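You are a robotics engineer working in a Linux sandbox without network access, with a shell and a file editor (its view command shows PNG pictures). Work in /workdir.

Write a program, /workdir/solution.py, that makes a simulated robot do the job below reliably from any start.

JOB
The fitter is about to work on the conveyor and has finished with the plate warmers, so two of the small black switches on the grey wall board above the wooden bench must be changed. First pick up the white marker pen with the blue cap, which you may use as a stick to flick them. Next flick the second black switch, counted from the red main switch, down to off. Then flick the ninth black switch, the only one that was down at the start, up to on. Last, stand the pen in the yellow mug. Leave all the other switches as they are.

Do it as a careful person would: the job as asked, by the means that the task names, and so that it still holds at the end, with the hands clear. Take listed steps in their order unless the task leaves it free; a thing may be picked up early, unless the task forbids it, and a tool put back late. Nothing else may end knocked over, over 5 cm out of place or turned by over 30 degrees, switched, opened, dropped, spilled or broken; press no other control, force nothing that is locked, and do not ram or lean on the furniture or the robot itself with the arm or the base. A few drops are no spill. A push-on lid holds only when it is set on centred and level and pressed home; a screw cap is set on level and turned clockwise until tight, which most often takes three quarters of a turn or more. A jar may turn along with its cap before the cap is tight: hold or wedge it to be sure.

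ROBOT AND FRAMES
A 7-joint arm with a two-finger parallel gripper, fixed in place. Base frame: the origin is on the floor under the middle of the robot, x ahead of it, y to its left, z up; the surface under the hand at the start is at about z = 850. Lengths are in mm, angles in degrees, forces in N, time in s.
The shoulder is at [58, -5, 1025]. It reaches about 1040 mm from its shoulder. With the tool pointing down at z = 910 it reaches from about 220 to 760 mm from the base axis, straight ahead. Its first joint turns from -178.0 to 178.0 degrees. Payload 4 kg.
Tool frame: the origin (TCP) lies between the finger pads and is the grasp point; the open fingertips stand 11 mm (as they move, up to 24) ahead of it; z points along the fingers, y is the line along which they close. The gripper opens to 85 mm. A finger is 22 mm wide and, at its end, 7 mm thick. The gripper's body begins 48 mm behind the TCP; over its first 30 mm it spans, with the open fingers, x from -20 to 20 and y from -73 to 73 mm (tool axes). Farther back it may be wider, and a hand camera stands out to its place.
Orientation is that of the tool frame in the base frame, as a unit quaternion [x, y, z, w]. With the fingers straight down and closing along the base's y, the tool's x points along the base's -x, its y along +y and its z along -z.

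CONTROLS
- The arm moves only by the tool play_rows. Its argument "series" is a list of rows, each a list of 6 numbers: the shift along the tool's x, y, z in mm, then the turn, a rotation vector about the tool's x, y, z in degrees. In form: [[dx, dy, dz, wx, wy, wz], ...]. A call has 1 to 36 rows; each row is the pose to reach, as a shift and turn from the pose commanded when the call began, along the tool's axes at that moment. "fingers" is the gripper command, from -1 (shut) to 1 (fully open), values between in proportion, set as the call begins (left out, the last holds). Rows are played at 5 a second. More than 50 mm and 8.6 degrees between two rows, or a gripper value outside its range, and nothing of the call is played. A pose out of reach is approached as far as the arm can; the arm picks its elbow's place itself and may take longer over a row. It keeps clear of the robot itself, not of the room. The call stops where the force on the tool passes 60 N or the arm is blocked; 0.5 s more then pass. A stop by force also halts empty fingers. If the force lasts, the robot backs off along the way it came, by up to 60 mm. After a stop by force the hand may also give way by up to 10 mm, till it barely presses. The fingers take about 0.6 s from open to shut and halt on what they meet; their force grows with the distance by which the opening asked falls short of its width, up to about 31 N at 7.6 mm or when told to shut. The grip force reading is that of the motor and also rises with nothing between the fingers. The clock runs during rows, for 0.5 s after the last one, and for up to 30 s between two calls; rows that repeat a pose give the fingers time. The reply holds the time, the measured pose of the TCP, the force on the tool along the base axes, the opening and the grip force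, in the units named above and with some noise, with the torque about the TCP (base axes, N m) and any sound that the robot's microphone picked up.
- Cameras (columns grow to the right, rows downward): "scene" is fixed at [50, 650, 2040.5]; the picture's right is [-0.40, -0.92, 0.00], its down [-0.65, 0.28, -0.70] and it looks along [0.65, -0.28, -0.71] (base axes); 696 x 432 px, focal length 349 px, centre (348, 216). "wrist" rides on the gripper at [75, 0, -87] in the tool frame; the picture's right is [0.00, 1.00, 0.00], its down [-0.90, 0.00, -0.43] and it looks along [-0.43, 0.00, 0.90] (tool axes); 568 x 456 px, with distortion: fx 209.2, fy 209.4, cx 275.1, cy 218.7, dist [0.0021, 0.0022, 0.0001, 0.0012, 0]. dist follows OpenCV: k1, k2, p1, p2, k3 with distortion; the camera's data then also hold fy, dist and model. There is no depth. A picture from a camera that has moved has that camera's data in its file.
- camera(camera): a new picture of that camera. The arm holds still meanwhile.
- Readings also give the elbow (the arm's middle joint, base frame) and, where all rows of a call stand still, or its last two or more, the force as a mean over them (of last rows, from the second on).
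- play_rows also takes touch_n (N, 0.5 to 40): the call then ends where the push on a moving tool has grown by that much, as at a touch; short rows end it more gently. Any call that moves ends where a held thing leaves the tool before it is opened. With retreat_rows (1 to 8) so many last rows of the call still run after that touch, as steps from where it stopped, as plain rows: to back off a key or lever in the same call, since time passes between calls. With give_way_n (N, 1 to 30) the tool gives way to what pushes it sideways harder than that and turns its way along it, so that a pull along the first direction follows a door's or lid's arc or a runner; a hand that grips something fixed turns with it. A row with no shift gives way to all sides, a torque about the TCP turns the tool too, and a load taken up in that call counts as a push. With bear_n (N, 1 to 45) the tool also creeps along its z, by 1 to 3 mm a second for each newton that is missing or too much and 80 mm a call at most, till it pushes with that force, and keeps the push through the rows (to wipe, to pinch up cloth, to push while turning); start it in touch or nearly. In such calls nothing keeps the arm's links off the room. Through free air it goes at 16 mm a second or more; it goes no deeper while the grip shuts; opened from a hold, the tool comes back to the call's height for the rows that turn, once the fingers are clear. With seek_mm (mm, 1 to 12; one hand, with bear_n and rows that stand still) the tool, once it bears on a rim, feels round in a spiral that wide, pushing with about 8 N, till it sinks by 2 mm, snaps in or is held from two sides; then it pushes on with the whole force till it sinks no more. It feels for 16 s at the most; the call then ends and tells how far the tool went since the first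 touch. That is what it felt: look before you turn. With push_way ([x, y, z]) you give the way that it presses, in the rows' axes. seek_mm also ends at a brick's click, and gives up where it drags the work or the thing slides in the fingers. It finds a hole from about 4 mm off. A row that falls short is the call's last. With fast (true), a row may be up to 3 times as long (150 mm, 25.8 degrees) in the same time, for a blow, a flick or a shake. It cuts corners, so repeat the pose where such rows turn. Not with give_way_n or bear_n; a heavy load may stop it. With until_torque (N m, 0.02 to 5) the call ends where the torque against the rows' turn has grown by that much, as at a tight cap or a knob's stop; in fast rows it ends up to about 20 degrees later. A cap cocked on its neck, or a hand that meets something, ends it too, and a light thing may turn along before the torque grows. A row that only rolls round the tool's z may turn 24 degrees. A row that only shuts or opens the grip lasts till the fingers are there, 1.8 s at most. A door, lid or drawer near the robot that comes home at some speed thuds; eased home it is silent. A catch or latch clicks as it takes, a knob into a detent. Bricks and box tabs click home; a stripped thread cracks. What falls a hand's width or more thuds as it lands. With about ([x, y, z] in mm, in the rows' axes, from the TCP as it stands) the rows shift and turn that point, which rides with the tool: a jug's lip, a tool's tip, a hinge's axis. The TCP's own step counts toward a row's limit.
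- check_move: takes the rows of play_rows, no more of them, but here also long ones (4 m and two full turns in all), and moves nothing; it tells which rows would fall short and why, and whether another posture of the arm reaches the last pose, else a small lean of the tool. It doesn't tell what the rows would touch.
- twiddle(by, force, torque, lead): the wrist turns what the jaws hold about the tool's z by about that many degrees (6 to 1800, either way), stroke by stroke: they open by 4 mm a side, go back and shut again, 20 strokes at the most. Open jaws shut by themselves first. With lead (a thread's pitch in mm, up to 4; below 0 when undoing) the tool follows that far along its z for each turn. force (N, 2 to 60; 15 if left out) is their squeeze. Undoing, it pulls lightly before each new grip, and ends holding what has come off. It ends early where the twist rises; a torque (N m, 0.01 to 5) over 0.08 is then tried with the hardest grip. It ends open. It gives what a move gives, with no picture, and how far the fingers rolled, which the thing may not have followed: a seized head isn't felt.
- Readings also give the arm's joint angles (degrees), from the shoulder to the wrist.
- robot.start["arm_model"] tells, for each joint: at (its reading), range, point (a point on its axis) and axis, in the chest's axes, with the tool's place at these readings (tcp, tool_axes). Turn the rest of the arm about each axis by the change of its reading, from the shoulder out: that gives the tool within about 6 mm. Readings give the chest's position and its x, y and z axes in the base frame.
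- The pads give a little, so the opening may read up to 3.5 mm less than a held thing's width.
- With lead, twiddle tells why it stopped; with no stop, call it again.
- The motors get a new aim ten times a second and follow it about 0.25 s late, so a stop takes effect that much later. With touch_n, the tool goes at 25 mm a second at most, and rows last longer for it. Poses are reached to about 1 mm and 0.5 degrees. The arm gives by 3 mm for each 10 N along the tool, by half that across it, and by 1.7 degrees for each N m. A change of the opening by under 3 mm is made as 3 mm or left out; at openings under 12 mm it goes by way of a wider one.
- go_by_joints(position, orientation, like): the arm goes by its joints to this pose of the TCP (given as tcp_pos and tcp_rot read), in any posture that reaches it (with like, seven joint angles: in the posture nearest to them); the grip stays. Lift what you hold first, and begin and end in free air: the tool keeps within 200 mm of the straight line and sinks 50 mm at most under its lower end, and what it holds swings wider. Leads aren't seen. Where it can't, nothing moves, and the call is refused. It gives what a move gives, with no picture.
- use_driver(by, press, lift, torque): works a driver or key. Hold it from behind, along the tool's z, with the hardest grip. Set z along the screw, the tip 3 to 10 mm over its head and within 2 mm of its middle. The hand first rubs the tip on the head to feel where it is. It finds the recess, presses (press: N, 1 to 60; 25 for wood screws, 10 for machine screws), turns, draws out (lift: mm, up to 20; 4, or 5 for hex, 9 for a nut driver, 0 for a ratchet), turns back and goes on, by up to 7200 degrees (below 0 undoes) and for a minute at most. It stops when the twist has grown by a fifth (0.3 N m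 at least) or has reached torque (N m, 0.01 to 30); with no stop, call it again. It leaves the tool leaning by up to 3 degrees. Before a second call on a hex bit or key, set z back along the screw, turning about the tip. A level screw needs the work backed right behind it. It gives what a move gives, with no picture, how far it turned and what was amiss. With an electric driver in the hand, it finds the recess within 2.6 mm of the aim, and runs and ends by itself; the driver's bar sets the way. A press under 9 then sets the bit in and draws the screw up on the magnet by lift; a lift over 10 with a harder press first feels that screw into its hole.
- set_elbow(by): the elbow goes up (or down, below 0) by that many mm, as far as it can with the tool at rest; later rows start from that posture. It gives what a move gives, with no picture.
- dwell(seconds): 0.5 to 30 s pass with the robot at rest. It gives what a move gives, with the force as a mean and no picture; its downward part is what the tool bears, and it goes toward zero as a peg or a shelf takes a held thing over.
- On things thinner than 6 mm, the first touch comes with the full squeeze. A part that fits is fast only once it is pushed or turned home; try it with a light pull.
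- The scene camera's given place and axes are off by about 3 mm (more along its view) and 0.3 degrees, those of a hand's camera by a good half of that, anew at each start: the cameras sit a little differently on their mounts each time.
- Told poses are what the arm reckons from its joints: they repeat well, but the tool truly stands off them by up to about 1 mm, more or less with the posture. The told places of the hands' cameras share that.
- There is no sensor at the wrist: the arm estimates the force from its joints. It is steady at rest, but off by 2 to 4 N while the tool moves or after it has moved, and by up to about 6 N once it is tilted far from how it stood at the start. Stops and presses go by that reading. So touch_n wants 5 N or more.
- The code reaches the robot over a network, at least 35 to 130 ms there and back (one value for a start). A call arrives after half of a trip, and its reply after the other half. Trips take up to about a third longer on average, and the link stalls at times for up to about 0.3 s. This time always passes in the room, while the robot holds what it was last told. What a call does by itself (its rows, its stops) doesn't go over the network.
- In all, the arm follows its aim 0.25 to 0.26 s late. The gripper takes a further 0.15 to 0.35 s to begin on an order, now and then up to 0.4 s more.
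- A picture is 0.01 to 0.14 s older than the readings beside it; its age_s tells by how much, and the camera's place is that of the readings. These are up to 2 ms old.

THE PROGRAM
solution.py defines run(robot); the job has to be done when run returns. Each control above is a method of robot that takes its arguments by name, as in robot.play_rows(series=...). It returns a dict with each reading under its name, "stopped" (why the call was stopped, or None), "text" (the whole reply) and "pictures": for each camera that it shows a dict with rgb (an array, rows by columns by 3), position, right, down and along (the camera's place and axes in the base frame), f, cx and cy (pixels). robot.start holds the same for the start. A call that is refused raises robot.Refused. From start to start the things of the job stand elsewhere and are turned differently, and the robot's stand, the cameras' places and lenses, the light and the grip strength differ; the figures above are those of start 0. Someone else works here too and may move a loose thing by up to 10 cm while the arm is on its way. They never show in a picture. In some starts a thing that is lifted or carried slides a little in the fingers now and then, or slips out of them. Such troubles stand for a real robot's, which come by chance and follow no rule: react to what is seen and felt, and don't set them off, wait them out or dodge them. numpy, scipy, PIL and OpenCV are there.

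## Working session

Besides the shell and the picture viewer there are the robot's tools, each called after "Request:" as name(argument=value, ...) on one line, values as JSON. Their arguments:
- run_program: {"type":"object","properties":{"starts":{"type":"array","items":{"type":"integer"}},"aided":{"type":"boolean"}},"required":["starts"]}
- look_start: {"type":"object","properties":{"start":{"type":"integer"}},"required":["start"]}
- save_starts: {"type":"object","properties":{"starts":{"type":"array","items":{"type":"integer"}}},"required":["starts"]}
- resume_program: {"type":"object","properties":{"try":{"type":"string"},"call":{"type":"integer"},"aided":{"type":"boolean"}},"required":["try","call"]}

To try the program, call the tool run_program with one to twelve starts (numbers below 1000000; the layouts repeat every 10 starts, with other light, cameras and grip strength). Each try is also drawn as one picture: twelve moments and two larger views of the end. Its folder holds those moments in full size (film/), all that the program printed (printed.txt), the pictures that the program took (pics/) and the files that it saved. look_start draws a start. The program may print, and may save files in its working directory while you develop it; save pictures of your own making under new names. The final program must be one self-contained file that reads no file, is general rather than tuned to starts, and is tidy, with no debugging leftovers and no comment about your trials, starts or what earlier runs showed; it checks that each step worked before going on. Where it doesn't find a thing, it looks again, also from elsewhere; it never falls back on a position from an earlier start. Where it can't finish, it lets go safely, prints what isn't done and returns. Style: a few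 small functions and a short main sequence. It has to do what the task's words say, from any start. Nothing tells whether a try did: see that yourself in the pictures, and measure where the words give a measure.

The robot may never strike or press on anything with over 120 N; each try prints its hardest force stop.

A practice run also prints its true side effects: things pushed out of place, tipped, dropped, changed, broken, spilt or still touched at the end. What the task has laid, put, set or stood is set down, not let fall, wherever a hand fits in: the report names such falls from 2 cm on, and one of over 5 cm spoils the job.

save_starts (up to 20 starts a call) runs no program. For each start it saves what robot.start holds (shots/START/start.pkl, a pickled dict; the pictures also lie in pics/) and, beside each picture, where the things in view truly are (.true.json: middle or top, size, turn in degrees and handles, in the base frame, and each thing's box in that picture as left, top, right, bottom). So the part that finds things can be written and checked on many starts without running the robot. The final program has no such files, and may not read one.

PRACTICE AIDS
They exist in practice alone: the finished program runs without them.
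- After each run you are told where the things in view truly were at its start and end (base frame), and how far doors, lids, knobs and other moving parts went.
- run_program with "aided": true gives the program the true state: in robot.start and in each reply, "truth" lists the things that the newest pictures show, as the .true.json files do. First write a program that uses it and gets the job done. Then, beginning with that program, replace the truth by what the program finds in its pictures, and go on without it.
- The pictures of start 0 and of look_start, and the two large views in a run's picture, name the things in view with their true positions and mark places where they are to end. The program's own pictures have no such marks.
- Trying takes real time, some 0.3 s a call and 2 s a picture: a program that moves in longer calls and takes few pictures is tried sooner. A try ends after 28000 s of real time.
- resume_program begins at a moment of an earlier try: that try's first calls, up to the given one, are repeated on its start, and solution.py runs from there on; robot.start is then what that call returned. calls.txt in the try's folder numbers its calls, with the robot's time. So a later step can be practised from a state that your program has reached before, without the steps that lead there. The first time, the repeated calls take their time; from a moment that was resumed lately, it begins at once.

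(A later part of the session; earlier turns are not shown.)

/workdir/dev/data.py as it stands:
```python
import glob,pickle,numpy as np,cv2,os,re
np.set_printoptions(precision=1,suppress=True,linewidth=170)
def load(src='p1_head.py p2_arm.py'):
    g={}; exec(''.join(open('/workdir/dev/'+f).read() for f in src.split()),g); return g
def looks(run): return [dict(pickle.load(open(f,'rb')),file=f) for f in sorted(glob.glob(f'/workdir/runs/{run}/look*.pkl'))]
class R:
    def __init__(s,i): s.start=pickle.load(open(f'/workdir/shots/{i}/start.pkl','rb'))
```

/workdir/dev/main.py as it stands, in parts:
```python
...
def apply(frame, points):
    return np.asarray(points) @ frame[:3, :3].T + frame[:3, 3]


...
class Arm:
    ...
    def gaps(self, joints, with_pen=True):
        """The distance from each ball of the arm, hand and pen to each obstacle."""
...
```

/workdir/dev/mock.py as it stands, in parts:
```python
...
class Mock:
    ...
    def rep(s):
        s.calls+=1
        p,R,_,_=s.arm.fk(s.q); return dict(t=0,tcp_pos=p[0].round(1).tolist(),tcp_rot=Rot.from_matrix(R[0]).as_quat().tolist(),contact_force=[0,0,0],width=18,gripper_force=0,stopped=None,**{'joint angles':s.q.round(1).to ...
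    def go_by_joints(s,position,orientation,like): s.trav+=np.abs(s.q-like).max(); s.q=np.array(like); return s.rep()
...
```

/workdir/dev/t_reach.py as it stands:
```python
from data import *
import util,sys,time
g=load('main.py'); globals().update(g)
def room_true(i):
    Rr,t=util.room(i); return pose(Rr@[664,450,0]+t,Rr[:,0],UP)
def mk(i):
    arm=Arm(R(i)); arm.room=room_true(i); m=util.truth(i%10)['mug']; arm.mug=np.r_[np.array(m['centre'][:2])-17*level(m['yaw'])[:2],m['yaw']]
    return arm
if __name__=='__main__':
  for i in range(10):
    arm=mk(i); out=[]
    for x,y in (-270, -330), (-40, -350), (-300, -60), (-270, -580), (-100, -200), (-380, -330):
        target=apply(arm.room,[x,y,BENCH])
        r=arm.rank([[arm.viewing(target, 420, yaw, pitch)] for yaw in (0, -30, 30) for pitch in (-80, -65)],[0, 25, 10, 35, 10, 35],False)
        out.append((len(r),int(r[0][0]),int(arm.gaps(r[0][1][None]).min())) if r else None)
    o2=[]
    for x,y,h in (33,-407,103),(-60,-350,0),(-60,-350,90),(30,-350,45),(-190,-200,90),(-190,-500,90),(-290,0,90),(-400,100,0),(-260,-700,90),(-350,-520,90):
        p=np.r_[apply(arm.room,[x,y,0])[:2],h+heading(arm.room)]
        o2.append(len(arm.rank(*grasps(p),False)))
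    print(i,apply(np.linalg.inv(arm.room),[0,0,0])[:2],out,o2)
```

Request:
run_program(starts=[9,12,13,14,17,19,28,30], aided=true)

```text
start 9: the program ran to its end; ended at 103 s after 73 calls; force stops 0; side effects: marker is still touched; picture: runs/015_start9/film.png
truly, at the start (base frame, mm): marker pen middle [394.0, -229.0, 859.0], turned -56.0 degrees; conveyor breaker middle [696.0, -294.0, 1443.0], turned to 60.0 degrees (shut 0.0, open 60.0); warmers breaker middle [409.0, -581.0, 1427.0], turned to -0.0 degrees (shut 0.0, open 60.0); mug middle [420.0, -21.0, 896.0], turned 133.0 degrees; standpipe middle [548.0, -131.0, 985.0], turned -45.0 degrees; standpipe middle [601.0, -78.0, 985.0], turned -45.0 degrees; standpipe middle [654.0, -25.0, 985.0], turned -45.0 degrees; standpipe middle [707.0, 28.0, 985.0], turned -45.0 degrees; hot tap middle [667.0, -250.0, 936.0], turned -135.0 degrees; cold tap middle [589.0, -328.0, 936.0], turned -135.0 degrees
truly, at the end (base frame, mm): marker pen middle [709.0, -143.0, 1388.0], turned -45.0 degrees; conveyor breaker middle [696.0, -294.0, 1427.0], turned to -0.0 degrees (shut 0.0, open 60.0); warmers breaker middle [409.0, -581.0, 1427.0], turned to -0.0 degrees (shut 0.0, open 60.0); mug middle [420.0, -21.0, 896.0], turned 133.0 degrees; main breaker middle [778.0, -212.0, 1443.0], turned to 60.0 degrees (shut 0.0, open 60.0); dishwasher breaker middle [737.0, -253.0, 1443.0], turned to 60.0 degrees (shut 0.0, open 60.0); disposer breaker middle [655.0, -335.0, 1443.0], turned to 60.0 degrees (shut 0.0, open 60.0); extractor breaker middle [614.0, -376.0, 1443.0], turned to 60.0 degrees (shut 0.0, open 60.0); glasswashers breaker middle [573.0, -417.0, 1443.0], turned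 to 60.0 degrees (shut 0.0, open 60.0); standpipe middle [601.0, -78.0, 985.0], turned -45.0 degrees; standpipe middle [654.0, -25.0, 985.0], turned -45.0 degrees; standpipe middle [548.0, -131.0, 985.0], turned -45.0 degrees; standpipe middle [707.0, 28.0, 985.0], turned -45.0 degrees; cold tap middle [745.0, -172.0, 936.0], turned -135.0 degrees; hot tap middle [667.0, -250.0, 936.0], turned -135.0 degrees; hot tap middle [823.0, -94.0, 936.0], turned -135.0 degrees
truly, parts that move: conveyor breaker turns from 0 (shut) to 60 (open) degrees: 60 at the start, -0 to 60 on the way, -0 at the end; warmers breaker turns from 0 (shut) to 60 (open) degrees: -0 at the start, -0 to -0 on the way, -0 at the end; dishwasher breaker turns from 0 (shut) to 60 (open) degrees: 60 at the start, 60 to 60 on the way, 60 at the end; main breaker turns from 0 (shut) to 60 (open) degrees: 60 at the start, 60 to 60 on the way, 60 at the end; test pump lever turns from 0 (shut) to 30 (open) degrees: -0 at the start, -0 to -0 on the way, -0 at the end; glasswashers breaker turns from 0 (shut) to 60 (open) degrees: 60 at the start, 60 to 60 on the way, 60 at the end; cutlery breaker turns from 0 (shut) to 60 (open) degrees: 60 at the start, 60 to 60 on the way, 60 at the end; extractor breaker turns from 0 (shut) to 60 (open) degrees: 60 at the start, 60 to 60 on the way, 60 at the end
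 STOP 36.0 stopped in row 7: the force on the tool changed by as much a [369.1, -196.1, 874.5] [-0.3, 0.8, 1.8]
 lower -2.7 True
 STOP 40.3 stopped in row 3: the held thing left the tool; the commande [359.9, -184.6, 966.0] [1.5, 0.6, 0.0]
Trouble: the pen slipped out of the fingers.
 STOP 61.9 stopped in row 7: the force on the tool changed by as much a [362.2, -179.6, 872.9] [1.0, 1.6, 1.5]
 lower -2.7 True
 hold t66 [38.0, 16.0] 0 -> [33.0, 42.0] 38
 stroke True 23/25/5 23/26/11 22/27/13 20/28/16 17/30/16 12/32/15 -3/28/6 [-26, 35, -16, 89, -12, -90, 31]
Trouble: the arm finds no clear way.
While laying the pen down: the arm finds no clear way.
Trouble: the arm finds no clear way.
While laying the pen down: the arm finds no clear way.
Trouble: the arm finds no clear way.
While laying the pen down: the arm finds no clear way.
Trouble: the arm finds no clear way.
While laying the pen down: the arm finds no clear way.
Trouble: the arm finds no clear way.
While laying the pen down: the arm finds no clear way.
Trouble: the arm finds no clear way.
While laying the pen down: the arm finds no clear way.
Trouble: the arm finds no clear way.
While laying the pen down: the arm finds no clear way.
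Not done: flick the ninth switch up; stand the pen in the mug

start 12: the program ran to its end; ended at 145 s after 106 calls; force stops 0; side effects: none; picture: runs/015_start12/film.png
truly, at the start (base frame, mm): marker pen middle [66.0, -461.0, 859.0], turned -161.0 degrees; conveyor breaker middle [434.0, -650.0, 1443.0], turned to 60.0 degrees (shut 0.0, open 60.0); warmers breaker middle [28.0, -650.0, 1427.0], turned to -0.0 degrees (shut 0.0, open 60.0); mug middle [449.0, -274.0, 896.0], turned 102.0 degrees; standpipe middle [445.0, -430.0, 985.0], turned -90.0 degrees; standpipe middle [520.0, -430.0, 985.0], turned -90.0 degrees
truly, at the end (base frame, mm): marker pen middle [455.0, -305.0, 920.0], turned 102.0 degrees; conveyor breaker middle [434.0, -650.0, 1427.0], turned to -0.0 degrees (shut 0.0, open 60.0); warmers breaker middle [28.0, -650.0, 1443.0], turned to 60.0 degrees (shut 0.0, open 60.0); mug middle [449.0, -274.0, 896.0], turned 102.0 degrees; standpipe middle [445.0, -430.0, 985.0], turned -90.0 degrees; standpipe middle [520.0, -430.0, 985.0], turned -90.0 degrees; standpipe middle [595.0, -430.0, 985.0], turned -90.0 degrees; standpipe middle [670.0, -430.0, 985.0], turned -90.0 degrees
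truly, parts that move: conveyor breaker turns from 0 (shut) to 60 (open) degrees: 60 at the start, -0 to 60 on the way, -0 at the end; warmers breaker turns from 0 (shut) to 60 (open) degrees: -0 at the start, -0 to 60 on the way, 60 at the end; main breaker turns from 0 (shut) to 60 (open) degrees: 60 at the start, 60 to 60 on the way, 60 at the end; dishwasher breaker turns from 0 (shut) to 60 (open) degrees: 60 at the start, 60 to 60 on the way, 60 at the end; disposer breaker turns from 0 (shut) to 60 (open) degrees: 60 at the start, 60 to 60 on the way, 60 at the end; extractor breaker turns from 0 (shut) to 60 (open) degrees: 60 at the start, 60 to 60 on the way, 60 at the end; glasswashers breaker turns from 0 (shut) to 60 (open) degrees: 60 at the start, 60 to 60 on the way, 60 at the end; cutlery breaker turns from 0 (shut) to 60 (open) degrees: 60 at the start, 60 to 60 on the way, 60 at the end
 STOP 51.0 stopped in row 7: the force on the tool changed by as much a [104.1, -441.0, 876.3] [-0.7, 0.3, 1.7]
 lower -3.1 True
 stroke True 21/24/5 21/25/8 20/25/12 20/26/15 20/27/20 15/29/18 10/31/19 -6/29/7 [-22, 30, 33, 76, 118, 50, -130]
 stroke True -23/24/-7 -23/24/-12 -22/24/-18 -18/24/-17 -11/25/-12 4/29/2 [33, -24, 80, 66, 70, 64, 137]
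 hold t119 [44.0, 31.0] 14 -> [45.0, 41.0] 24
 STOP 131.5 stopped in row 26: the force on the tool changed by as much  [454.0, -293.3, 980.3] [0.4, -2.6, 3.2]
 lower -5.9 True
Done: second switch off, ninth switch on, pen in the mug.

start 13: the program ran to its end; ended at 143 s after 102 calls; force stops 0; side effects: none; picture: runs/015_start13/film.png
truly, at the start (base frame, mm): marker pen middle [498.0, 17.0, 859.0], turned 168.0 degrees; conveyor breaker middle [750.0, 234.0, 1443.0], turned to 60.0 degrees (shut 0.0, open 60.0); warmers breaker middle [750.0, -172.0, 1427.0], turned to -0.0 degrees (shut 0.0, open 60.0); mug middle [381.0, 301.0, 896.0], turned 163.0 degrees; standpipe middle [530.0, 245.0, 985.0], turned 0.0 degrees; standpipe middle [530.0, 320.0, 985.0], turned 0.0 degrees; water pump pliers middle [360.0, -199.0, 858.0], turned 85.0 degrees; cold tap middle [699.0, 135.0, 936.0], turned -90.0 degrees; standpipe middle [530.0, 395.0, 985.0], turned 0.0 degrees; test pump lever middle [680.0, -273.0, 1160.0], turned to -0.0 degrees (shut 0.0, open 30.0)
truly, at the end (base frame, mm): marker pen middle [399.0, 309.0, 920.0], turned -95.0 degrees; conveyor breaker middle [750.0, 234.0, 1427.0], turned to -0.0 degrees (shut 0.0, open 60.0); warmers breaker middle [750.0, -172.0, 1443.0], turned to 60.0 degrees (shut 0.0, open 60.0); mug middle [381.0, 301.0, 896.0], turned 163.0 degrees; standpipe middle [530.0, 245.0, 985.0], turned 0.0 degrees; standpipe middle [530.0, 320.0, 985.0], turned 0.0 degrees; standpipe middle [530.0, 395.0, 985.0], turned 0.0 degrees; standpipe middle [530.0, 470.0, 985.0], turned 0.0 degrees; cold tap middle [699.0, 135.0, 936.0], turned -90.0 degrees; hot tap middle [699.0, 245.0, 936.0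], turned -90.0 degrees
truly, parts that move: conveyor breaker turns from 0 (shut) to 60 (open) degrees: 60 at the start, -0 to 60 on the way, -0 at the end; warmers breaker turns from 0 (shut) to 60 (open) degrees: -0 at the start, -0 to 60 on the way, 60 at the end; test pump lever turns from 0 (shut) to 30 (open) degrees: -0 at the start, -0 to -0 on the way, -0 at the end; disposer breaker turns from 0 (shut) to 60 (open) degrees: 60 at the start, 60 to 60 on the way, 60 at the end; extractor breaker turns from 0 (shut) to 60 (open) degrees: 60 at the start, 60 to 60 on the way, 60 at the end; glasswashers breaker turns from 0 (shut) to 60 (open) degrees: 60 at the start, 60 to 60 on the way, 60 at the end; dishwasher breaker turns from 0 (shut) to 60 (open) degrees: 60 at the start, 60 to 60 on the way, 60 at the end; cutlery breaker turns from 0 (shut) to 60 (open) degrees: 60 at the start, 60 to 60 on the way, 60 at the end
 STOP 48.7 stopped in row 7: the force on the tool changed by as much a [537.9, 11.9, 875.8] [0.2, -1.6, 3.5]
 lower -2.3 True
 stroke True 20/24/6 20/25/10 20/26/13 19/26/16 15/28/14 10/30/15 -4/28/6 [39, 16, 8, 82, -57, -38, 56]
 stroke True -20/24/2 -18/23/-2 -18/24/-9 -17/24/-13 -17/24/-18 -17/24/-22 10/29/2 [-3, 12, 31, 70, -61, 40, -125]
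 hold t112 [38.0, 20.0] 3 -> [38.0, 23.0] 6
 STOP 129.9 stopped in row 26: the force on the tool changed by as much  [394.5, 296.3, 967.4] [3.3, -1.3, 6.5]
 lower -2.0 True
Done: second switch off, ninth switch on, pen in the mug.

start 14: the program ran to its end; ended at 493 s after 305 calls; force stops 0; side effects: none; picture: runs/015_start14/film.png
truly, at the start (base frame, mm): marker pen middle [428.0, 183.0, 859.0], turned -37.0 degrees; conveyor breaker middle [650.0, 434.0, 1443.0], turned to 60.0 degrees (shut 0.0, open 60.0); warmers breaker middle [650.0, 28.0, 1427.0], turned to -0.0 degrees (shut 0.0, open 60.0); mug middle [443.0, 311.0, 896.0], turned 71.0 degrees; test pump lever middle [580.0, -73.0, 1160.0], turned to -0.0 degrees (shut 0.0, open 30.0); water pump pliers middle [260.0, 1.0, 858.0], turned 85.0 degrees; test pump bleed switch middle [489.0, -170.0, 900.0], turned to -0.0 degrees (shut 0.0, open 90.0); tape measure middle [270.0, -250.0, 883.0], turned -60.0 degrees; bench breaker middle [650.0, -30.0, 1443.0], turned to 60.0 degrees (shut 0.0, open 60.0); crushers breaker middle [650.0, -88.0, 1443.0], turned to 60.0 degrees (shut 0.0, open 60.0); baler breaker middle [650.0, -146.0, 1443.0], turned to 60.0 degrees (shut 0.0, open 60.0); potwash breaker middle [650.0, 86.0, 1443.0], turned to 60.0 degrees (shut 0.0, open 60.0)
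truly, at the end (base frame, mm): marker pen middle [431.0, 198.0, 859.0], turned -35.0 degrees; conveyor breaker middle [650.0, 434.0, 1427.0], turned to -0.0 degrees (shut 0.0, open 60.0); warmers breaker middle [650.0, 28.0, 1443.0], turned to 60.0 degrees (shut 0.0, open 60.0); mug middle [525.0, 290.0, 896.0], turned 72.0 degrees; standpipe middle [430.0, 445.0, 985.0], turned 0.0 degrees; cold tap middle [599.0, 335.0, 936.0], turned -90.0 degrees; water pump pliers middle [260.0, 1.0, 858.0], turned 85.0 degrees; standpipe middle [430.0, 520.0, 985.0], turned 0.0 degrees; top small parts chest drawer middle [378.0, 220.0, 657.0], slid to 0.0 (shut 0.0, open 315.0); hot tap middle [599.0, 445.0, 936.0], turned -90.0 degrees; standpipe middle [430.0, 595.0, 985.0], turned 0.0 degrees; test pump lever middle [580.0, -73.0, 1160.0], turned to -0.0 degrees (shut 0.0, open 30.0); second small parts chest drawer middle [378.0, 220.0, 561.0], slid to 0.0 (shut 0.0, open 315.0); cold tap middle [599.0, 555.0, 936.0], turned -90.0 degrees
truly, parts that move: conveyor breaker turns from 0 (shut) to 60 (open) degrees: 60 at the start, -0 to 60 on the way, -0 at the end; warmers breaker turns from 0 (shut) to 60 (open) degrees: -0 at the start, -0 to 60 on the way, 60 at the end; test pump lever turns from 0 (shut) to 30 (open) degrees: -0 at the start, -0 to -0 on the way, -0 at the end; test pump bleed switch turns from 0 (shut) to 90 (open) degrees: -0 at the start, -0 to -0 on the way, -0 at the end; bench breaker turns from 0 (shut) to 60 (open) degrees: 60 at the start, 60 to 60 on the way, 60 at the end; crushers breaker turns from 0 (shut) to 60 (open) degrees: 60 at the start, 60 to 60 on the way, 60 at the end; baler breaker turns from 0 (shut) to 60 (open) degrees: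 60 at the start, 60 to 60 on the way, 60 at the end; potwash breaker turns from 0 (shut) to 60 (open) degrees: 60 at the start, 60 to 60 on the way, 60 at the end
fingers.
 STOP 82.8 stopped in row 7: the force on the tool changed by as much a [392.0, 209.4, 872.4] [0.2, 3.8, 1.6]
 lower -3.2 True
 hold t88 [38.0, 16.0] 0 -> [38.0, 18.0] 4
 stroke True 20/25/4 20/25/7 19/26/12 19/26/14 15/29/12 10/31/12 5/32/11 -8/30/0 [26, 19, -34, 82, 128, 46, -116]
 hold t141 [38.0, 18.0] 4 -> [30.0, 18.0] 4
 stroke True -20/24/-1 -20/24/-8 -20/24/-13 -20/24/-17 -19/24/-22 -8/26/-15 5/28/1 [32, -6, 12, 88, 54, 38, 125]
 hold t162 [30.0, 18.0] 5 -> [31.0, 21.0] 10
Trouble: the arm finds no clear way.
 STOP 184.8 stopped in row 21: the force on the tool changed by as much  [395.7, 206.7, 877.6] [0.6, 3.4, -0.9]
 lower 3.2 True
 STOP 220.5 stopped in row 7: the force on the tool changed by as much a [394.4, 210.8, 872.7] [1.9, 2.0, 2.7]
 lower -3.2 True
Trouble: the arm finds no clear way.
 STOP 236.7 stopped in row 21: the force on the tool changed by as much  [394.5, 210.6, 874.5] [1.0, 2.2, 1.5]
 lower -0.1 True
 STOP 270.2 stopped in row 7: the force on the tool changed by as much a [395.6, 212.7, 872.5] [1.6, 2.2, 1.5]
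 lower -3.3 True
Trouble: the arm finds no clear way.
 STOP 286.8 stopped in row 21: the force on the tool changed by as much  [395.2, 212.8, 874.7] [1.3, 2.2, 0.1]
 lower 0.5 True
 STOP 322.7 stopped in row 7: the force on the tool changed by as much a [396.1, 215.0, 872.5] [-0.9, 3.7, 1.0]
 lower -3.0 True
 hold t328 [39.0, 16.0] 0 -> [20.0, 54.0] 61
Trouble: the arm finds no clear way.
 STOP 343.2 stopped in row 20: the force on the tool changed by as much  [380.9, 225.2, 872.4] [-0.1, 2.6, 1.7]
 lower 4.2 True
 STOP 369.3 stopped in row 7: the force on the tool changed by as much a [398.2, 215.3, 872.5] [1.3, 1.1, 0.2]
 lower -3.2 True
Trouble: the arm finds no clear way.
 STOP 385.7 stopped in row 21: the force on the tool changed by as much  [399.2, 215.0, 874.9] [1.7, 2.3, 0.3]
 lower -0.2 True
 STOP 421.4 stopped in row 7: the force on the tool changed by as much a [398.8, 216.2, 872.5] [1.4, 2.9, -0.7]
 lower -3.1 True
Trouble: the arm finds no clear way.
 STOP 437.6 stopped in row 21: the force on the tool changed by as much  [397.8, 215.3, 875.1] [-0.5, 2.8, -0.1]
 lower 1.1 True
 STOP 472.5 stopped in row 7: the force on the tool changed by as much a [399.4, 218.0, 872.7] [0.2, 1.3, 2.0]
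 lower -3.2 True
Trouble: the arm finds no clear way.
 STOP 488.4 stopped in row 21: the force on the tool changed by as much  [400.4, 218.2, 876.0] [2.5, 2.9, -1.1]
 lower 1.2 True
Not done: stand the pen in the mug

start 17: the program ran to its end; ended at 151 s after 105 calls; force stops 0; side effects: none; picture: runs/015_start17/film.png
truly, at the start (base frame, mm): marker pen middle [479.0, -18.0, 859.0], turned 112.0 degrees; conveyor breaker middle [700.0, 284.0, 1443.0], turned to 60.0 degrees (shut 0.0, open 60.0); warmers breaker middle [700.0, -122.0, 1427.0], turned to -0.0 degrees (shut 0.0, open 60.0); mug middle [430.0, 164.0, 896.0], turned 102.0 degrees; standpipe middle [480.0, 295.0, 985.0], turned 0.0 degrees; cold tap middle [649.0, 185.0, 936.0], turned -90.0 degrees; test pump lever middle [630.0, -223.0, 1160.0], turned to -0.0 degrees (shut 0.0, open 30.0); standpipe middle [480.0, 370.0, 985.0], turned 0.0 degrees; hot tap middle [649.0, 295.0, 936.0], turned -90.0 degrees; cutlery breaker middle [700.0, 52.0, 1443.0], turned to 60.0 degrees (shut 0.0, open 60.0); glasswashers breaker middle [700.0, 110.0, 1443.0], turned to 60.0 degrees (shut 0.0, open 60.0); lift breaker middle [700.0, -6.0, 1443.0], turned to 60.0 degrees (shut 0.0, open 60.0); water pump pliers middle [310.0, -149.0, 858.0], turned 85.0 degrees; extractor breaker middle [700.0, 168.0, 1443.0], turned to 60.0 degrees (shut 0.0, open 60.0); potwash breaker middle [700.0, -64.0, 1443.0], turned to 60.0 degrees (shut 0.0, open 60.0); disposer breaker middle [700.0, 226.0, 1443.0], turned to 60.0 degrees (shut 0.0, open 60.0)
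truly, at the end (base frame, mm): marker pen middle [431.0, 157.0, 918.0], turned -87.0 degrees; conveyor breaker middle [700.0, 284.0, 1427.0], turned to -0.0 degrees (shut 0.0, open 60.0); warmers breaker middle [700.0, -122.0, 1443.0], turned to 60.0 degrees (shut 0.0, open 60.0); mug middle [430.0, 164.0, 896.0], turned 102.0 degrees; standpipe middle [480.0, 295.0, 985.0], turned 0.0 degrees; water pump pliers middle [310.0, -149.0, 858.0], turned 85.0 degrees; standpipe middle [480.0, 370.0, 985.0], turned 0.0 degrees; cold tap middle [649.0, 185.0, 936.0], turned -90.0 degrees; test pump lever middle [630.0, -223.0, 1160.0], turned to -0.0 degrees (shut 0.0, open 30.0); standpipe middle [480.0, 445.0, 985.0], turned 0.0 degrees
truly, parts that move: conveyor breaker turns from 0 (shut) to 60 (open) degrees: 60 at the start, -0 to 60 on the way, -0 at the end; warmers breaker turns from 0 (shut) to 60 (open) degrees: -0 at the start, -0 to 60 on the way, 60 at the end; test pump lever turns from 0 (shut) to 30 (open) degrees: -0 at the start, -0 to -0 on the way, -0 at the end; cutlery breaker turns from 0 (shut) to 60 (open) degrees: 60 at the start, 60 to 60 on the way, 60 at the end; glasswashers breaker turns from 0 (shut) to 60 (open) degrees: 60 at the start, 60 to 60 on the way, 60 at the end; lift breaker turns from 0 (shut) to 60 (open) degrees: 60 at the start, 60 to 60 on the way, 60 at the end; extractor breaker turns from 0 (shut) to 60 (open) degrees: 60 at the start, 60 to 60 on the way, 60 at the end; potwash breaker turns from 0 (shut) to 60 (open) degrees: 60 at the start, 60 to 60 on the way, 60 at the end
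 STOP 47.1 stopped in row 7: the force on the tool changed by as much a [490.6, -51.7, 874.5] [-0.4, -1.3, 1.7]
 lower -3.1 True
 stroke True 21/24/2 21/25/5 21/26/8 20/26/12 20/27/16 18/29/16 12/31/14 6/33/12 -8/31/6 [5, 14, -40, 90, -48, -42, 58]
 stroke True -24/24/-5 -24/24/-10 -24/24/-14 -24/24/-19 -23/24/-23 -1/23/1 4/30/1 [-7, 2, 16, 81, -50, 30, -129]
 hold t121 [39.0, 20.0] 2 -> [39.0, 23.0] 5
 STOP 137.5 stopped in row 26: the force on the tool changed by as much  [432.8, 146.3, 965.7] [-1.0, 1.8, 0.5]
 lower -4.7 True
Done: second switch off, ninth switch on, pen in the mug.

start 19: the program ran to its end; ended at 134 s after 107 calls; force stops 0; side effects: marker is still touched; picture: runs/015_start19/film.png
truly, at the start (base frame, mm): marker pen middle [394.0, -229.0, 859.0], turned -56.0 degrees; warmers breaker middle [409.0, -581.0, 1427.0], turned to -0.0 degrees (shut 0.0, open 60.0); mug middle [420.0, -21.0, 896.0], turned 133.0 degrees; standpipe middle [548.0, -131.0, 985.0], turned -45.0 degrees; standpipe middle [601.0, -78.0, 985.0], turned -45.0 degrees; standpipe middle [654.0, -25.0, 985.0], turned -45.0 degrees; standpipe middle [707.0, 28.0, 985.0], turned -45.0 degrees; hot tap middle [667.0, -250.0, 936.0], turned -135.0 degrees; cold tap middle [589.0, -328.0, 936.0], turned -135.0 degrees
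truly, at the end (base frame, mm): marker pen middle [232.0, -566.0, 1482.0], turned 135.0 degrees; conveyor breaker middle [696.0, -294.0, 1427.0], turned to -0.0 degrees (shut 0.0, open 60.0); warmers breaker middle [409.0, -581.0, 1427.0], turned to 1.7 degrees (shut 0.0, open 60.0); mug middle [420.0, -21.0, 896.0], turned 133.0 degrees; bench breaker middle [368.0, -622.0, 1443.0], turned to 60.0 degrees (shut 0.0, open 60.0); baler breaker middle [286.0, -704.0, 1443.0], turned to 60.0 degrees (shut 0.0, open 60.0); potwash breaker middle [450.0, -540.0, 1443.0], turned to 60.0 degrees (shut 0.0, open 60.0); lift breaker middle [491.0, -499.0, 1443.0], turned to 60.0 degrees (shut 0.0, open 60.0); cutlery breaker middle [532.0, -458.0, 1443.0], turned to 60.0 degrees (shut 0.0, open 60.0); test pump lever middle [288.0, -603.0, 1160.0], turned to -0.0 degrees (shut 0.0, open 30.0)
truly, parts that move: warmers breaker turns from 0 (shut) to 60 (open) degrees: -0 at the start, -0 to 2 on the way, 1.7 at the end; test pump lever turns from 0 (shut) to 30 (open) degrees: -0 at the start, -0 to -0 on the way, -0 at the end; conveyor breaker turns from 0 (shut) to 60 (open) degrees: 60 at the start, -0 to 60 on the way, -0 at the end; glasswashers breaker turns from 0 (shut) to 60 (open) degrees: 60 at the start, 60 to 60 on the way, 60 at the end; cutlery breaker turns from 0 (shut) to 60 (open) degrees: 60 at the start, 60 to 60 on the way, 60 at the end; extractor breaker turns from 0 (shut) to 60 (open) degrees: 60 at the start, 60 to 60 on the way, 60 at the end; lift breaker turns from 0 (shut) to 60 (open) degrees: 60 at the start, 60 to 60 on the way, 60 at the end; disposer breaker turns from 0 (shut) to 60 (open) degrees: 60 at the start, 60 to 60 on the way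, 60 at the end
 STOP 36.8 stopped in row 7: the force on the tool changed by as much a [371.9, -194.6, 873.7] [0.8, -0.8, 0.6]
 lower -3.7 True
 stroke True 23/25/3 23/26/6 22/26/9 22/27/12 20/28/13 16/30/13 10/32/12 -4/29/4 [-21, 18, -16, 90, -41, -57, 48]
 hold t73 [39.0, 25.0] 12 -> [33.0, 24.0] 13
 hold t90 [33.0, 24.0] 13 -> [26.0, 26.0] 19
 stroke True -23/23/-4 -22/22/-14 -21/20/-18 -19/19/-19 -6/23/-11 -2/29/-7 4/30/-5 [-29, 17, 65, 58, -57, 65, -138]
 hold t109 [26.0, 24.0] 17 -> [28.0, 14.0] -6
 stroke True -20/24/-3 -16/24/-3 -13/25/-6 -8/27/-5 -4/29/-1 -1/30/-4 2/31/-6 [43, -27, 92, 84, -34, 19, -119]
 hold t134 [33.0, 13.0] -6 -> [-0.0, 16.0] 48
Trouble: the arm finds no clear way.
While laying the pen down: the arm finds no clear way.
Trouble: the arm finds no clear way.
While laying the pen down: the arm finds no clear way.
Trouble: the arm finds no clear way.
While laying the pen down: the arm finds no clear way.
Trouble: the arm finds no clear way.
While laying the pen down: the arm finds no clear way.
Trouble: the arm finds no clear way.
While laying the pen down: the arm finds no clear way.
Trouble: the arm finds no clear way.
While laying the pen down: the arm finds no clear way.
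Trouble: the arm finds no clear way.
While laying the pen down: the arm finds no clear way.
Trouble: the arm finds no clear way.
While laying the pen down: the arm finds no clear way.
Not done: flick the ninth switch up; stand the pen in the mug

start 28: the program ran to its end; ended at 134 s after 102 calls; force stops 0; side effects: none; picture: runs/015_start28/film.png
truly, at the start (base frame, mm): marker pen middle [499.0, -7.0, 859.0], turned 37.0 degrees; conveyor breaker middle [750.0, 234.0, 1443.0], turned to 60.0 degrees (shut 0.0, open 60.0); warmers breaker middle [750.0, -172.0, 1427.0], turned to -0.0 degrees (shut 0.0, open 60.0); mug middle [418.0, 230.0, 896.0], turned 44.0 degrees; standpipe middle [530.0, 245.0, 985.0], turned 0.0 degrees; water pump pliers middle [360.0, -199.0, 858.0], turned 85.0 degrees; standpipe middle [530.0, 320.0, 985.0], turned 0.0 degrees; cold tap middle [699.0, 135.0, 936.0], turned -90.0 degrees; test pump lever middle [680.0, -273.0, 1160.0], turned to -0.0 degrees (shut 0.0, open 30.0); standpipe middle [530.0, 395.0, 985.0], turned 0.0 degrees
truly, at the end (base frame, mm): marker pen middle [409.0, 234.0, 921.0], turned -88.0 degrees; conveyor breaker middle [750.0, 234.0, 1427.0], turned to -0.0 degrees (shut 0.0, open 60.0); mug middle [418.0, 230.0, 896.0], turned 44.0 degrees; standpipe middle [530.0, 245.0, 985.0], turned 0.0 degrees; standpipe middle [530.0, 320.0, 985.0], turned 0.0 degrees; standpipe middle [530.0, 395.0, 985.0], turned 0.0 degrees; water pump pliers middle [360.0, -199.0, 858.0], turned 85.0 degrees; cold tap middle [699.0, 135.0, 936.0], turned -90.0 degrees; standpipe middle [530.0, 470.0, 985.0], turned 0.0 degrees; hot tap middle [699.0, 245.0, 936.0], turned -90.0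 degrees
truly, parts that move: conveyor breaker turns from 0 (shut) to 60 (open) degrees: 60 at the start, -0 to 60 on the way, -0 at the end; warmers breaker turns from 0 (shut) to 60 (open) degrees: -0 at the start, -0 to 60 on the way, 60 at the end; test pump lever turns from 0 (shut) to 30 (open) degrees: -0 at the start, -0 to -0 on the way, -0 at the end; extractor breaker turns from 0 (shut) to 60 (open) degrees: 60 at the start, 60 to 60 on the way, 60 at the end; disposer breaker turns from 0 (shut) to 60 (open) degrees: 60 at the start, 60 to 60 on the way, 60 at the end; glasswashers breaker turns from 0 (shut) to 60 (open) degrees: 60 at the start, 60 to 60 on the way, 60 at the end; cutlery breaker turns from 0 (shut) to 60 (open) degrees: 60 at the start, 60 to 60 on the way, 60 at the end; dishwasher breaker turns from 0 (shut) to 60 (open) degrees: 60 at the start, 60 to 60 on the way, 60 at the end
 STOP 37.2 stopped in row 7: the force on the tool changed by as much a [471.0, -29.4, 872.9] [0.4, -1.2, 0.4]
 lower -2.9 True
 stroke True 23/25/4 23/25/7 23/26/12 22/27/15 22/28/18 18/30/17 13/32/16 -5/28/3 [38, 16, 6, 82, -58, -38, 58]
 stroke True -24/25/-5 -24/24/-10 -24/24/-13 -24/24/-17 -23/22/-22 -22/21/-24 -21/19/-25 -9/21/-16 12/31/-7 [-5, 11, 29, 70, -61, 38, -124]
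 hold t105 [40.0, 19.0] 2 -> [43.0, 27.0] 14
 STOP 122.4 stopped in row 26: the force on the tool changed by as much  [408.1, 224.6, 970.0] [-2.0, 2.0, 0.0]
 lower -5.9 True
Done: second switch off, ninth switch on, pen in the mug.

start 30: the program ran to its end; ended at 140 s after 104 calls; force stops 0; side effects: none; picture: runs/015_start30/film.png
truly, at the start (base frame, mm): marker pen middle [436.0, -65.0, 859.0], turned -153.0 degrees; conveyor breaker middle [650.0, 334.0, 1443.0], turned to 60.0 degrees (shut 0.0, open 60.0); warmers breaker middle [650.0, -72.0, 1427.0], turned to -0.0 degrees (shut 0.0, open 60.0); mug middle [382.0, 186.0, 896.0], turned 53.0 degrees; test pump lever middle [580.0, -173.0, 1160.0], turned to -0.0 degrees (shut 0.0, open 30.0); cold tap middle [599.0, 235.0, 936.0], turned -90.0 degrees; standpipe middle [430.0, 345.0, 985.0], turned 0.0 degrees; hot tap middle [599.0, 345.0, 936.0], turned -90.0 degrees; cutlery breaker middle [650.0, 102.0, 1443.0], turned to 60.0 degrees (shut 0.0, open 60.0); lift breaker middle [650.0, 44.0, 1443.0], turned to 60.0 degrees (shut 0.0, open 60.0); glasswashers breaker middle [650.0, 160.0, 1443.0], turned to 60.0 degrees (shut 0.0, open 60.0); potwash breaker middle [650.0, -14.0, 1443.0], turned to 60.0 degrees (shut 0.0, open 60.0); standpipe middle [430.0, 420.0, 985.0], turned 0.0 degrees; extractor breaker middle [650.0, 218.0, 1443.0], turned to 60.0 degrees (shut 0.0, open 60.0); water pump pliers middle [260.0, -99.0, 858.0], turned 85.0 degrees; disposer breaker middle [650.0, 276.0, 1443.0], turned to 60.0 degrees (shut 0.0, open 60.0)
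truly, at the end (base frame, mm): marker pen middle [368.0, 190.0, 923.0], turned 94.0 degrees; conveyor breaker middle [650.0, 334.0, 1427.0], turned to -0.0 degrees (shut 0.0, open 60.0); warmers breaker middle [650.0, -72.0, 1443.0], turned to 60.0 degrees (shut 0.0, open 60.0); mug middle [382.0, 186.0, 896.0], turned 52.0 degrees; water pump pliers middle [260.0, -99.0, 858.0], turned 85.0 degrees; test pump lever middle [580.0, -173.0, 1160.0], turned to -0.0 degrees (shut 0.0, open 30.0); standpipe middle [430.0, 345.0, 985.0], turned 0.0 degrees; cold tap middle [599.0, 235.0, 936.0], turned -90.0 degrees; test pump bleed switch middle [489.0, -270.0, 900.0], turned to -0.0 degrees (shut 0.0, open 90.0); standpipe middle [430.0, 420.0, 985.0], turned 0.0 degrees
truly, parts that move: conveyor breaker turns from 0 (shut) to 60 (open) degrees: 60 at the start, -0 to 60 on the way, -0 at the end; warmers breaker turns from 0 (shut) to 60 (open) degrees: -0 at the start, -0 to 60 on the way, 60 at the end; test pump lever turns from 0 (shut) to 30 (open) degrees: -0 at the start, -0 to -0 on the way, -0 at the end; cutlery breaker turns from 0 (shut) to 60 (open) degrees: 60 at the start, 60 to 60 on the way, 60 at the end; lift breaker turns from 0 (shut) to 60 (open) degrees: 60 at the start, 60 to 60 on the way, 60 at the end; glasswashers breaker turns from 0 (shut) to 60 (open) degrees: 60 at the start, 60 to 60 on the way, 60 at the end; potwash breaker turns from 0 (shut) to 60 (open) degrees: 60 at the start, 60 to 60 on the way, 60 at the end; extractor breaker turns from 0 (shut) to 60 (open) degrees: 60 at the start, 60 to 60 on the way, 60 at the end
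 STOP 40.8 stopped in row 7: the force on the tool changed by as much a [399.6, -81.4, 875.0] [-0.9, 2.7, -0.6]
 lower -2.7 True
 hold t60 [36.0, 20.0] 0 -> [37.0, 17.0] -3
 stroke False 20/24/-2 19/24/-1 19/25/4 18/26/5 18/27/10 17/27/15 12/30/11 7/32/10 -11/30/-0 [33, 5, -8, 93, 128, 26, -127]
 stroke False -21/24/-3 -17/24/-5 -16/25/-13 -15/25/-19 -10/28/-17 -2/31/-16 4/30/-4 [35, -11, 51, 93, -54, 29, -116]
 STOP 127.9 stopped in row 26: the force on the tool changed by as much  [371.4, 171.1, 969.5] [1.9, 0.5, -2.2]
 lower 1.9 True
Done: second switch off, ninth switch on, pen in the mug.
```

```bash
cd /workdir/dev; cat > t.py <<'E'
from data import *
g=load('main.py'); globals().update(g)
ims=[]
Ls=looks('015_start19')
for i,L in enumerate(Ls):
    if i<6: continue
    t=[x for x in L['truth'] if 'pen' in x['name']]
    r=L['reading']
    print(i,L['where'],r['t'],r['width'],r['gripper_force'],None if L['pen'] is None else (L['pen'][[0,2],3],float(np.degrees(np.arcsin(L['pen'][2,0])).round())), [apply(np.linalg.inv(L['tool']),x['centre']) for x in t], apply(np.linalg.inv(L['room']),L['tool'][:3,3]), -L['tool'][2,:3])
    im=L['pic']['rgb'][:330,130:430].copy(); cv2.putText(im,str(i),(5,20),0,.7,(255,0,255),2); ims.append(im)
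print(Ls[6]['hold'])
ims=[ims[k-6] for k in (6,10,11,13,14,16,17,18)]
cv2.imwrite('m3.png',np.vstack([np.hstack(ims[:4]),np.hstack(ims[4:])])[...,::-1])
E
python3 t.py
```

```text
6 pick_pen 41.4 17.6 20.2 (array([39., 25.]), 12.0) [array([36.2, -2. , 23.4])] [-330.3 -276.2  965.7] [-0.2  0.   1. ]
7 stroke 52.7 17.6 20.1 (array([39.1, 25.8]), 12.0) [array([38. , -1.5, 23.9])] [-140.4 -116.5 1490.8] [-0.9 -0.  -0.4]
8 stroke 54.1 17.6 20.8 (array([38.5, 25.1]), 12.0) [array([36.7, -1.2, 24.2])] [ -90.8 -116.3 1490.9] [-0.9 -0.  -0.4]
9 stroke 55.6 17.6 20.6 (array([38.9, 24.9]), 12.0) [array([37. , -1.2, 23.5])] [ -44.6 -116.  1491.8] [-0.9 -0.  -0.4]
10 flick 72.8 17.6 20.5 (array([33. , 24.4]), 13.0) [array([31.7, -1.1, 22.9])] [-153.7 -232.6 1360.3] [-1. -0. -0.]
11 stroke 90.1 17.6 20.9 (array([25.8, 26.1]), 19.0) [array([22.3, -1.8, 25.4])] [-141.5 -522.3 1373.5] [0.9 0.  0.4]
12 stroke 91.6 17.6 21.1 (array([26.4, 25.5]), 17.0) [array([23.1, -1.9, 25.9])] [ -92.4 -522.7 1369.7] [ 0.9 -0.   0.5]
13 stroke 93.2 17.6 21.0 (array([25.9, 24.2]), 17.0) [array([22.4, -1.4, 25.3])] [ -45.8 -522.  1368.5] [ 0.9 -0.   0.5]
14 flick 109.2 17.6 21.2 (array([28.1, 14.3]), -6.0) [array([30. , -2.3, 13.2])] [-153.1 -638.  1510. ] [1. 0. 0.]
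15 stroke 115.2 17.6 20.7 (array([30. , 14.2]), -5.0) [array([30.9, -2.3, 14.3])] [-143.8 -526.2 1362.9] [1.  0.  0.1]
16 stroke 116.6 17.6 20.9 (array([32.7, 13.8]), -3.0) [array([33.1, -2.5, 14.2])] [ -92.1 -525.2 1365.3] [1.  0.  0.1]
17 stroke 118.1 17.6 21.2 (array([33. , 13.2]), -6.0) [array([33.5, -2.1, 14.2])] [ -44.8 -525.  1367.9] [1.  0.  0.1]
18 flick 134.2 17.6 21.6 (array([-0.3, 16.2]), 48.0) [array([27.7, -2.2,  2.9])] [-153.5 -637.5 1509.7] [ 1. -0. -0.]
(np.True_, np.float64(16.950016355326337))
```

View /workdir/dev/m3.png

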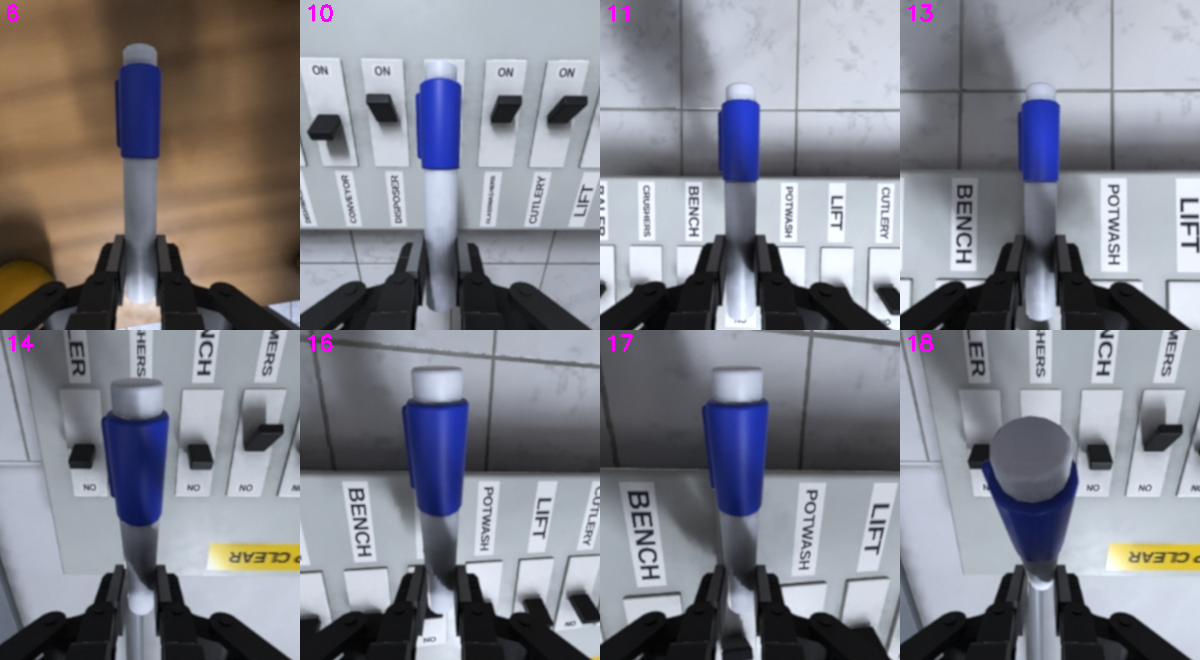

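```bash
cd /workdir/dev; cat > t.py <<'E'
from t_reach import *
for d in sorted(glob.glob('/workdir/runs/01[125]_*')):
    run=os.path.basename(d); Ls=looks(run); i=int(run.split('start')[1])
    H=[L for L in Ls if L['pen'] is not None]
    T=room_true(i); e=np.linalg.inv(T)@Ls[-1]['room']
    print(run,H[0]['reading']['width'],H[0]['reading']['gripper_force'],H[0]['hold'][0],'room err at 2, 9',apply(e,[0,-116,0])[:2]-[0,-116],apply(e,[0,-522,0])[:2]-[0,-522])
for run,i in ('015_start9',9),('015_start19',19):
    L=looks(run)[-1]; arm=mk(i); arm.room=L['room']; arm.pen=L['pen']; arm.reading=L['reading']; arm.mug=L['mug']
    q=np.array(L['reading']['joint angles']); gp=arm.gaps(q[None])[0]; print(run,L['where'],q,gp.min(),L['pen'][:3,3])
E
python3 t.py; sed -n 66,75p ../runs/015_start9/calls.txt; ls ../runs/015_start19/pics/*.png | xargs -n1 basename | tr '\n' ' '
```

```text
011_start1 17.6 39.8 True room err at 2, 9 [-3.  -1.7] [-3.7 -1.7]
011_start10 20.8 36.2 False room err at 2, 9 [5.4 1. ] [2.4 1. ]
011_start6 17.6 19.4 True room err at 2, 9 [3.4 0.7] [0.4 0.7]
012_start1 17.6 40.1 True room err at 2, 9 [-3.3 -1.9] [-3.5 -1.9]
012_start8 17.6 38.5 True room err at 2, 9 [ 1.1 -1.1] [ 1.7 -1.1]
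012_start9 17.6 43.6 True room err at 2, 9 [ 1.1 -1.9] [ 0.8 -1.9]
015_start12 18.0 21.1 True room err at 2, 9 [3.9 0.4] [1.  0.4]
015_start13 17.9 40.1 True room err at 2, 9 [3.9 1. ] [2.6 1. ]
015_start14 17.5 30.9 True room err at 2, 9 [-0.4  0.9] [-1.9  0.9]
015_start17 18.0 41.4 True room err at 2, 9 [2.  1.3] [4.1 1.3]
015_start19 17.6 20.2 True room err at 2, 9 [5.3 1.9] [1.7 1.9]
015_start28 17.6 27.9 True room err at 2, 9 [3.  0.7] [1.5 0.7]
015_start30 20.6 32.8 False room err at 2, 9 [-0.8 -0.3] [-1.  -0.3]
015_start9 17.6 43.9 True room err at 2, 9 [ 1.  -2.1] [ 1.3 -2.1]
015_start9 flick [ -3.1  16.3 -23.3  88.1 -77.4 -66.5  75.7] 31.81654870633156 [30.2  0.  42.6]
015_start19 flick [  18.1  -22.3   83.9   74.3  -37.1   31.6 -123.7] 28.382745773939405 [-0.3  0.  16.2]
66 92.9 s play_rows
67 93.9 s play_rows
68 95.1 s play_rows
69 97.8 s go_by_joints
70 99.8 s go_by_joints
71 101.7 s go_by_joints
72 102.5 s play_rows
73 102.5 s camera
000_scene.png 000_wrist.png 008_wrist.png 015_wrist.png 019_wrist.png 022_wrist.png 026_wrist.png 028_wrist.png 034_wrist.png 041_wrist.png 043_wrist.png 045_wrist.png 065_wrist.png 076_wrist.png 078_wrist.png 080_wrist.png 099_wrist.png 105_wrist.png 107_wrist.png 110_wrist.png 128_wrist.png 
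```

```bash
cd /workdir/dev; cat > t2.py <<'E'
from data import *
Ls=looks('015_start14')
print([(i,L['where'],L['mug']) for i,L in enumerate(Ls)][:12])
k=[i for i,L in enumerate(Ls) if L['where']=='look_into_mug']
ims=[Ls[i]['pic']['rgb'] for i in (k[0],k[0]+1,k[1],k[2])]
cv2.imwrite('m3.png',np.vstack([np.hstack(ims[:2]),np.hstack(ims[2:])])[...,::-1])
E
python3 t2.py
```

```text
[(0, 'survey_board', None), (1, 'search', None), (2, 'search', None), (3, 'look_into_mug', array([439.4, 299.3,  72. ])), (4, 'reach_pen', array([439.7, 299.2,  72. ])), (5, 'pick_pen', array([439.7, 299.2,  72. ])), (6, 'search', array([439.7, 299.2,  72. ])), (7, 'look_into_mug', array([439.7, 299.2,  72. ])), (8, 'reach_pen', array([439.9, 298.8,  72. ])), (9, 'reach_pen', array([521.1, 279.5,   6. ])), (10, 'pick_pen', array([521.1, 279.5,   6. ])), (11, 'pick_pen', array([521.1, 279.5,   6. ]))]
```

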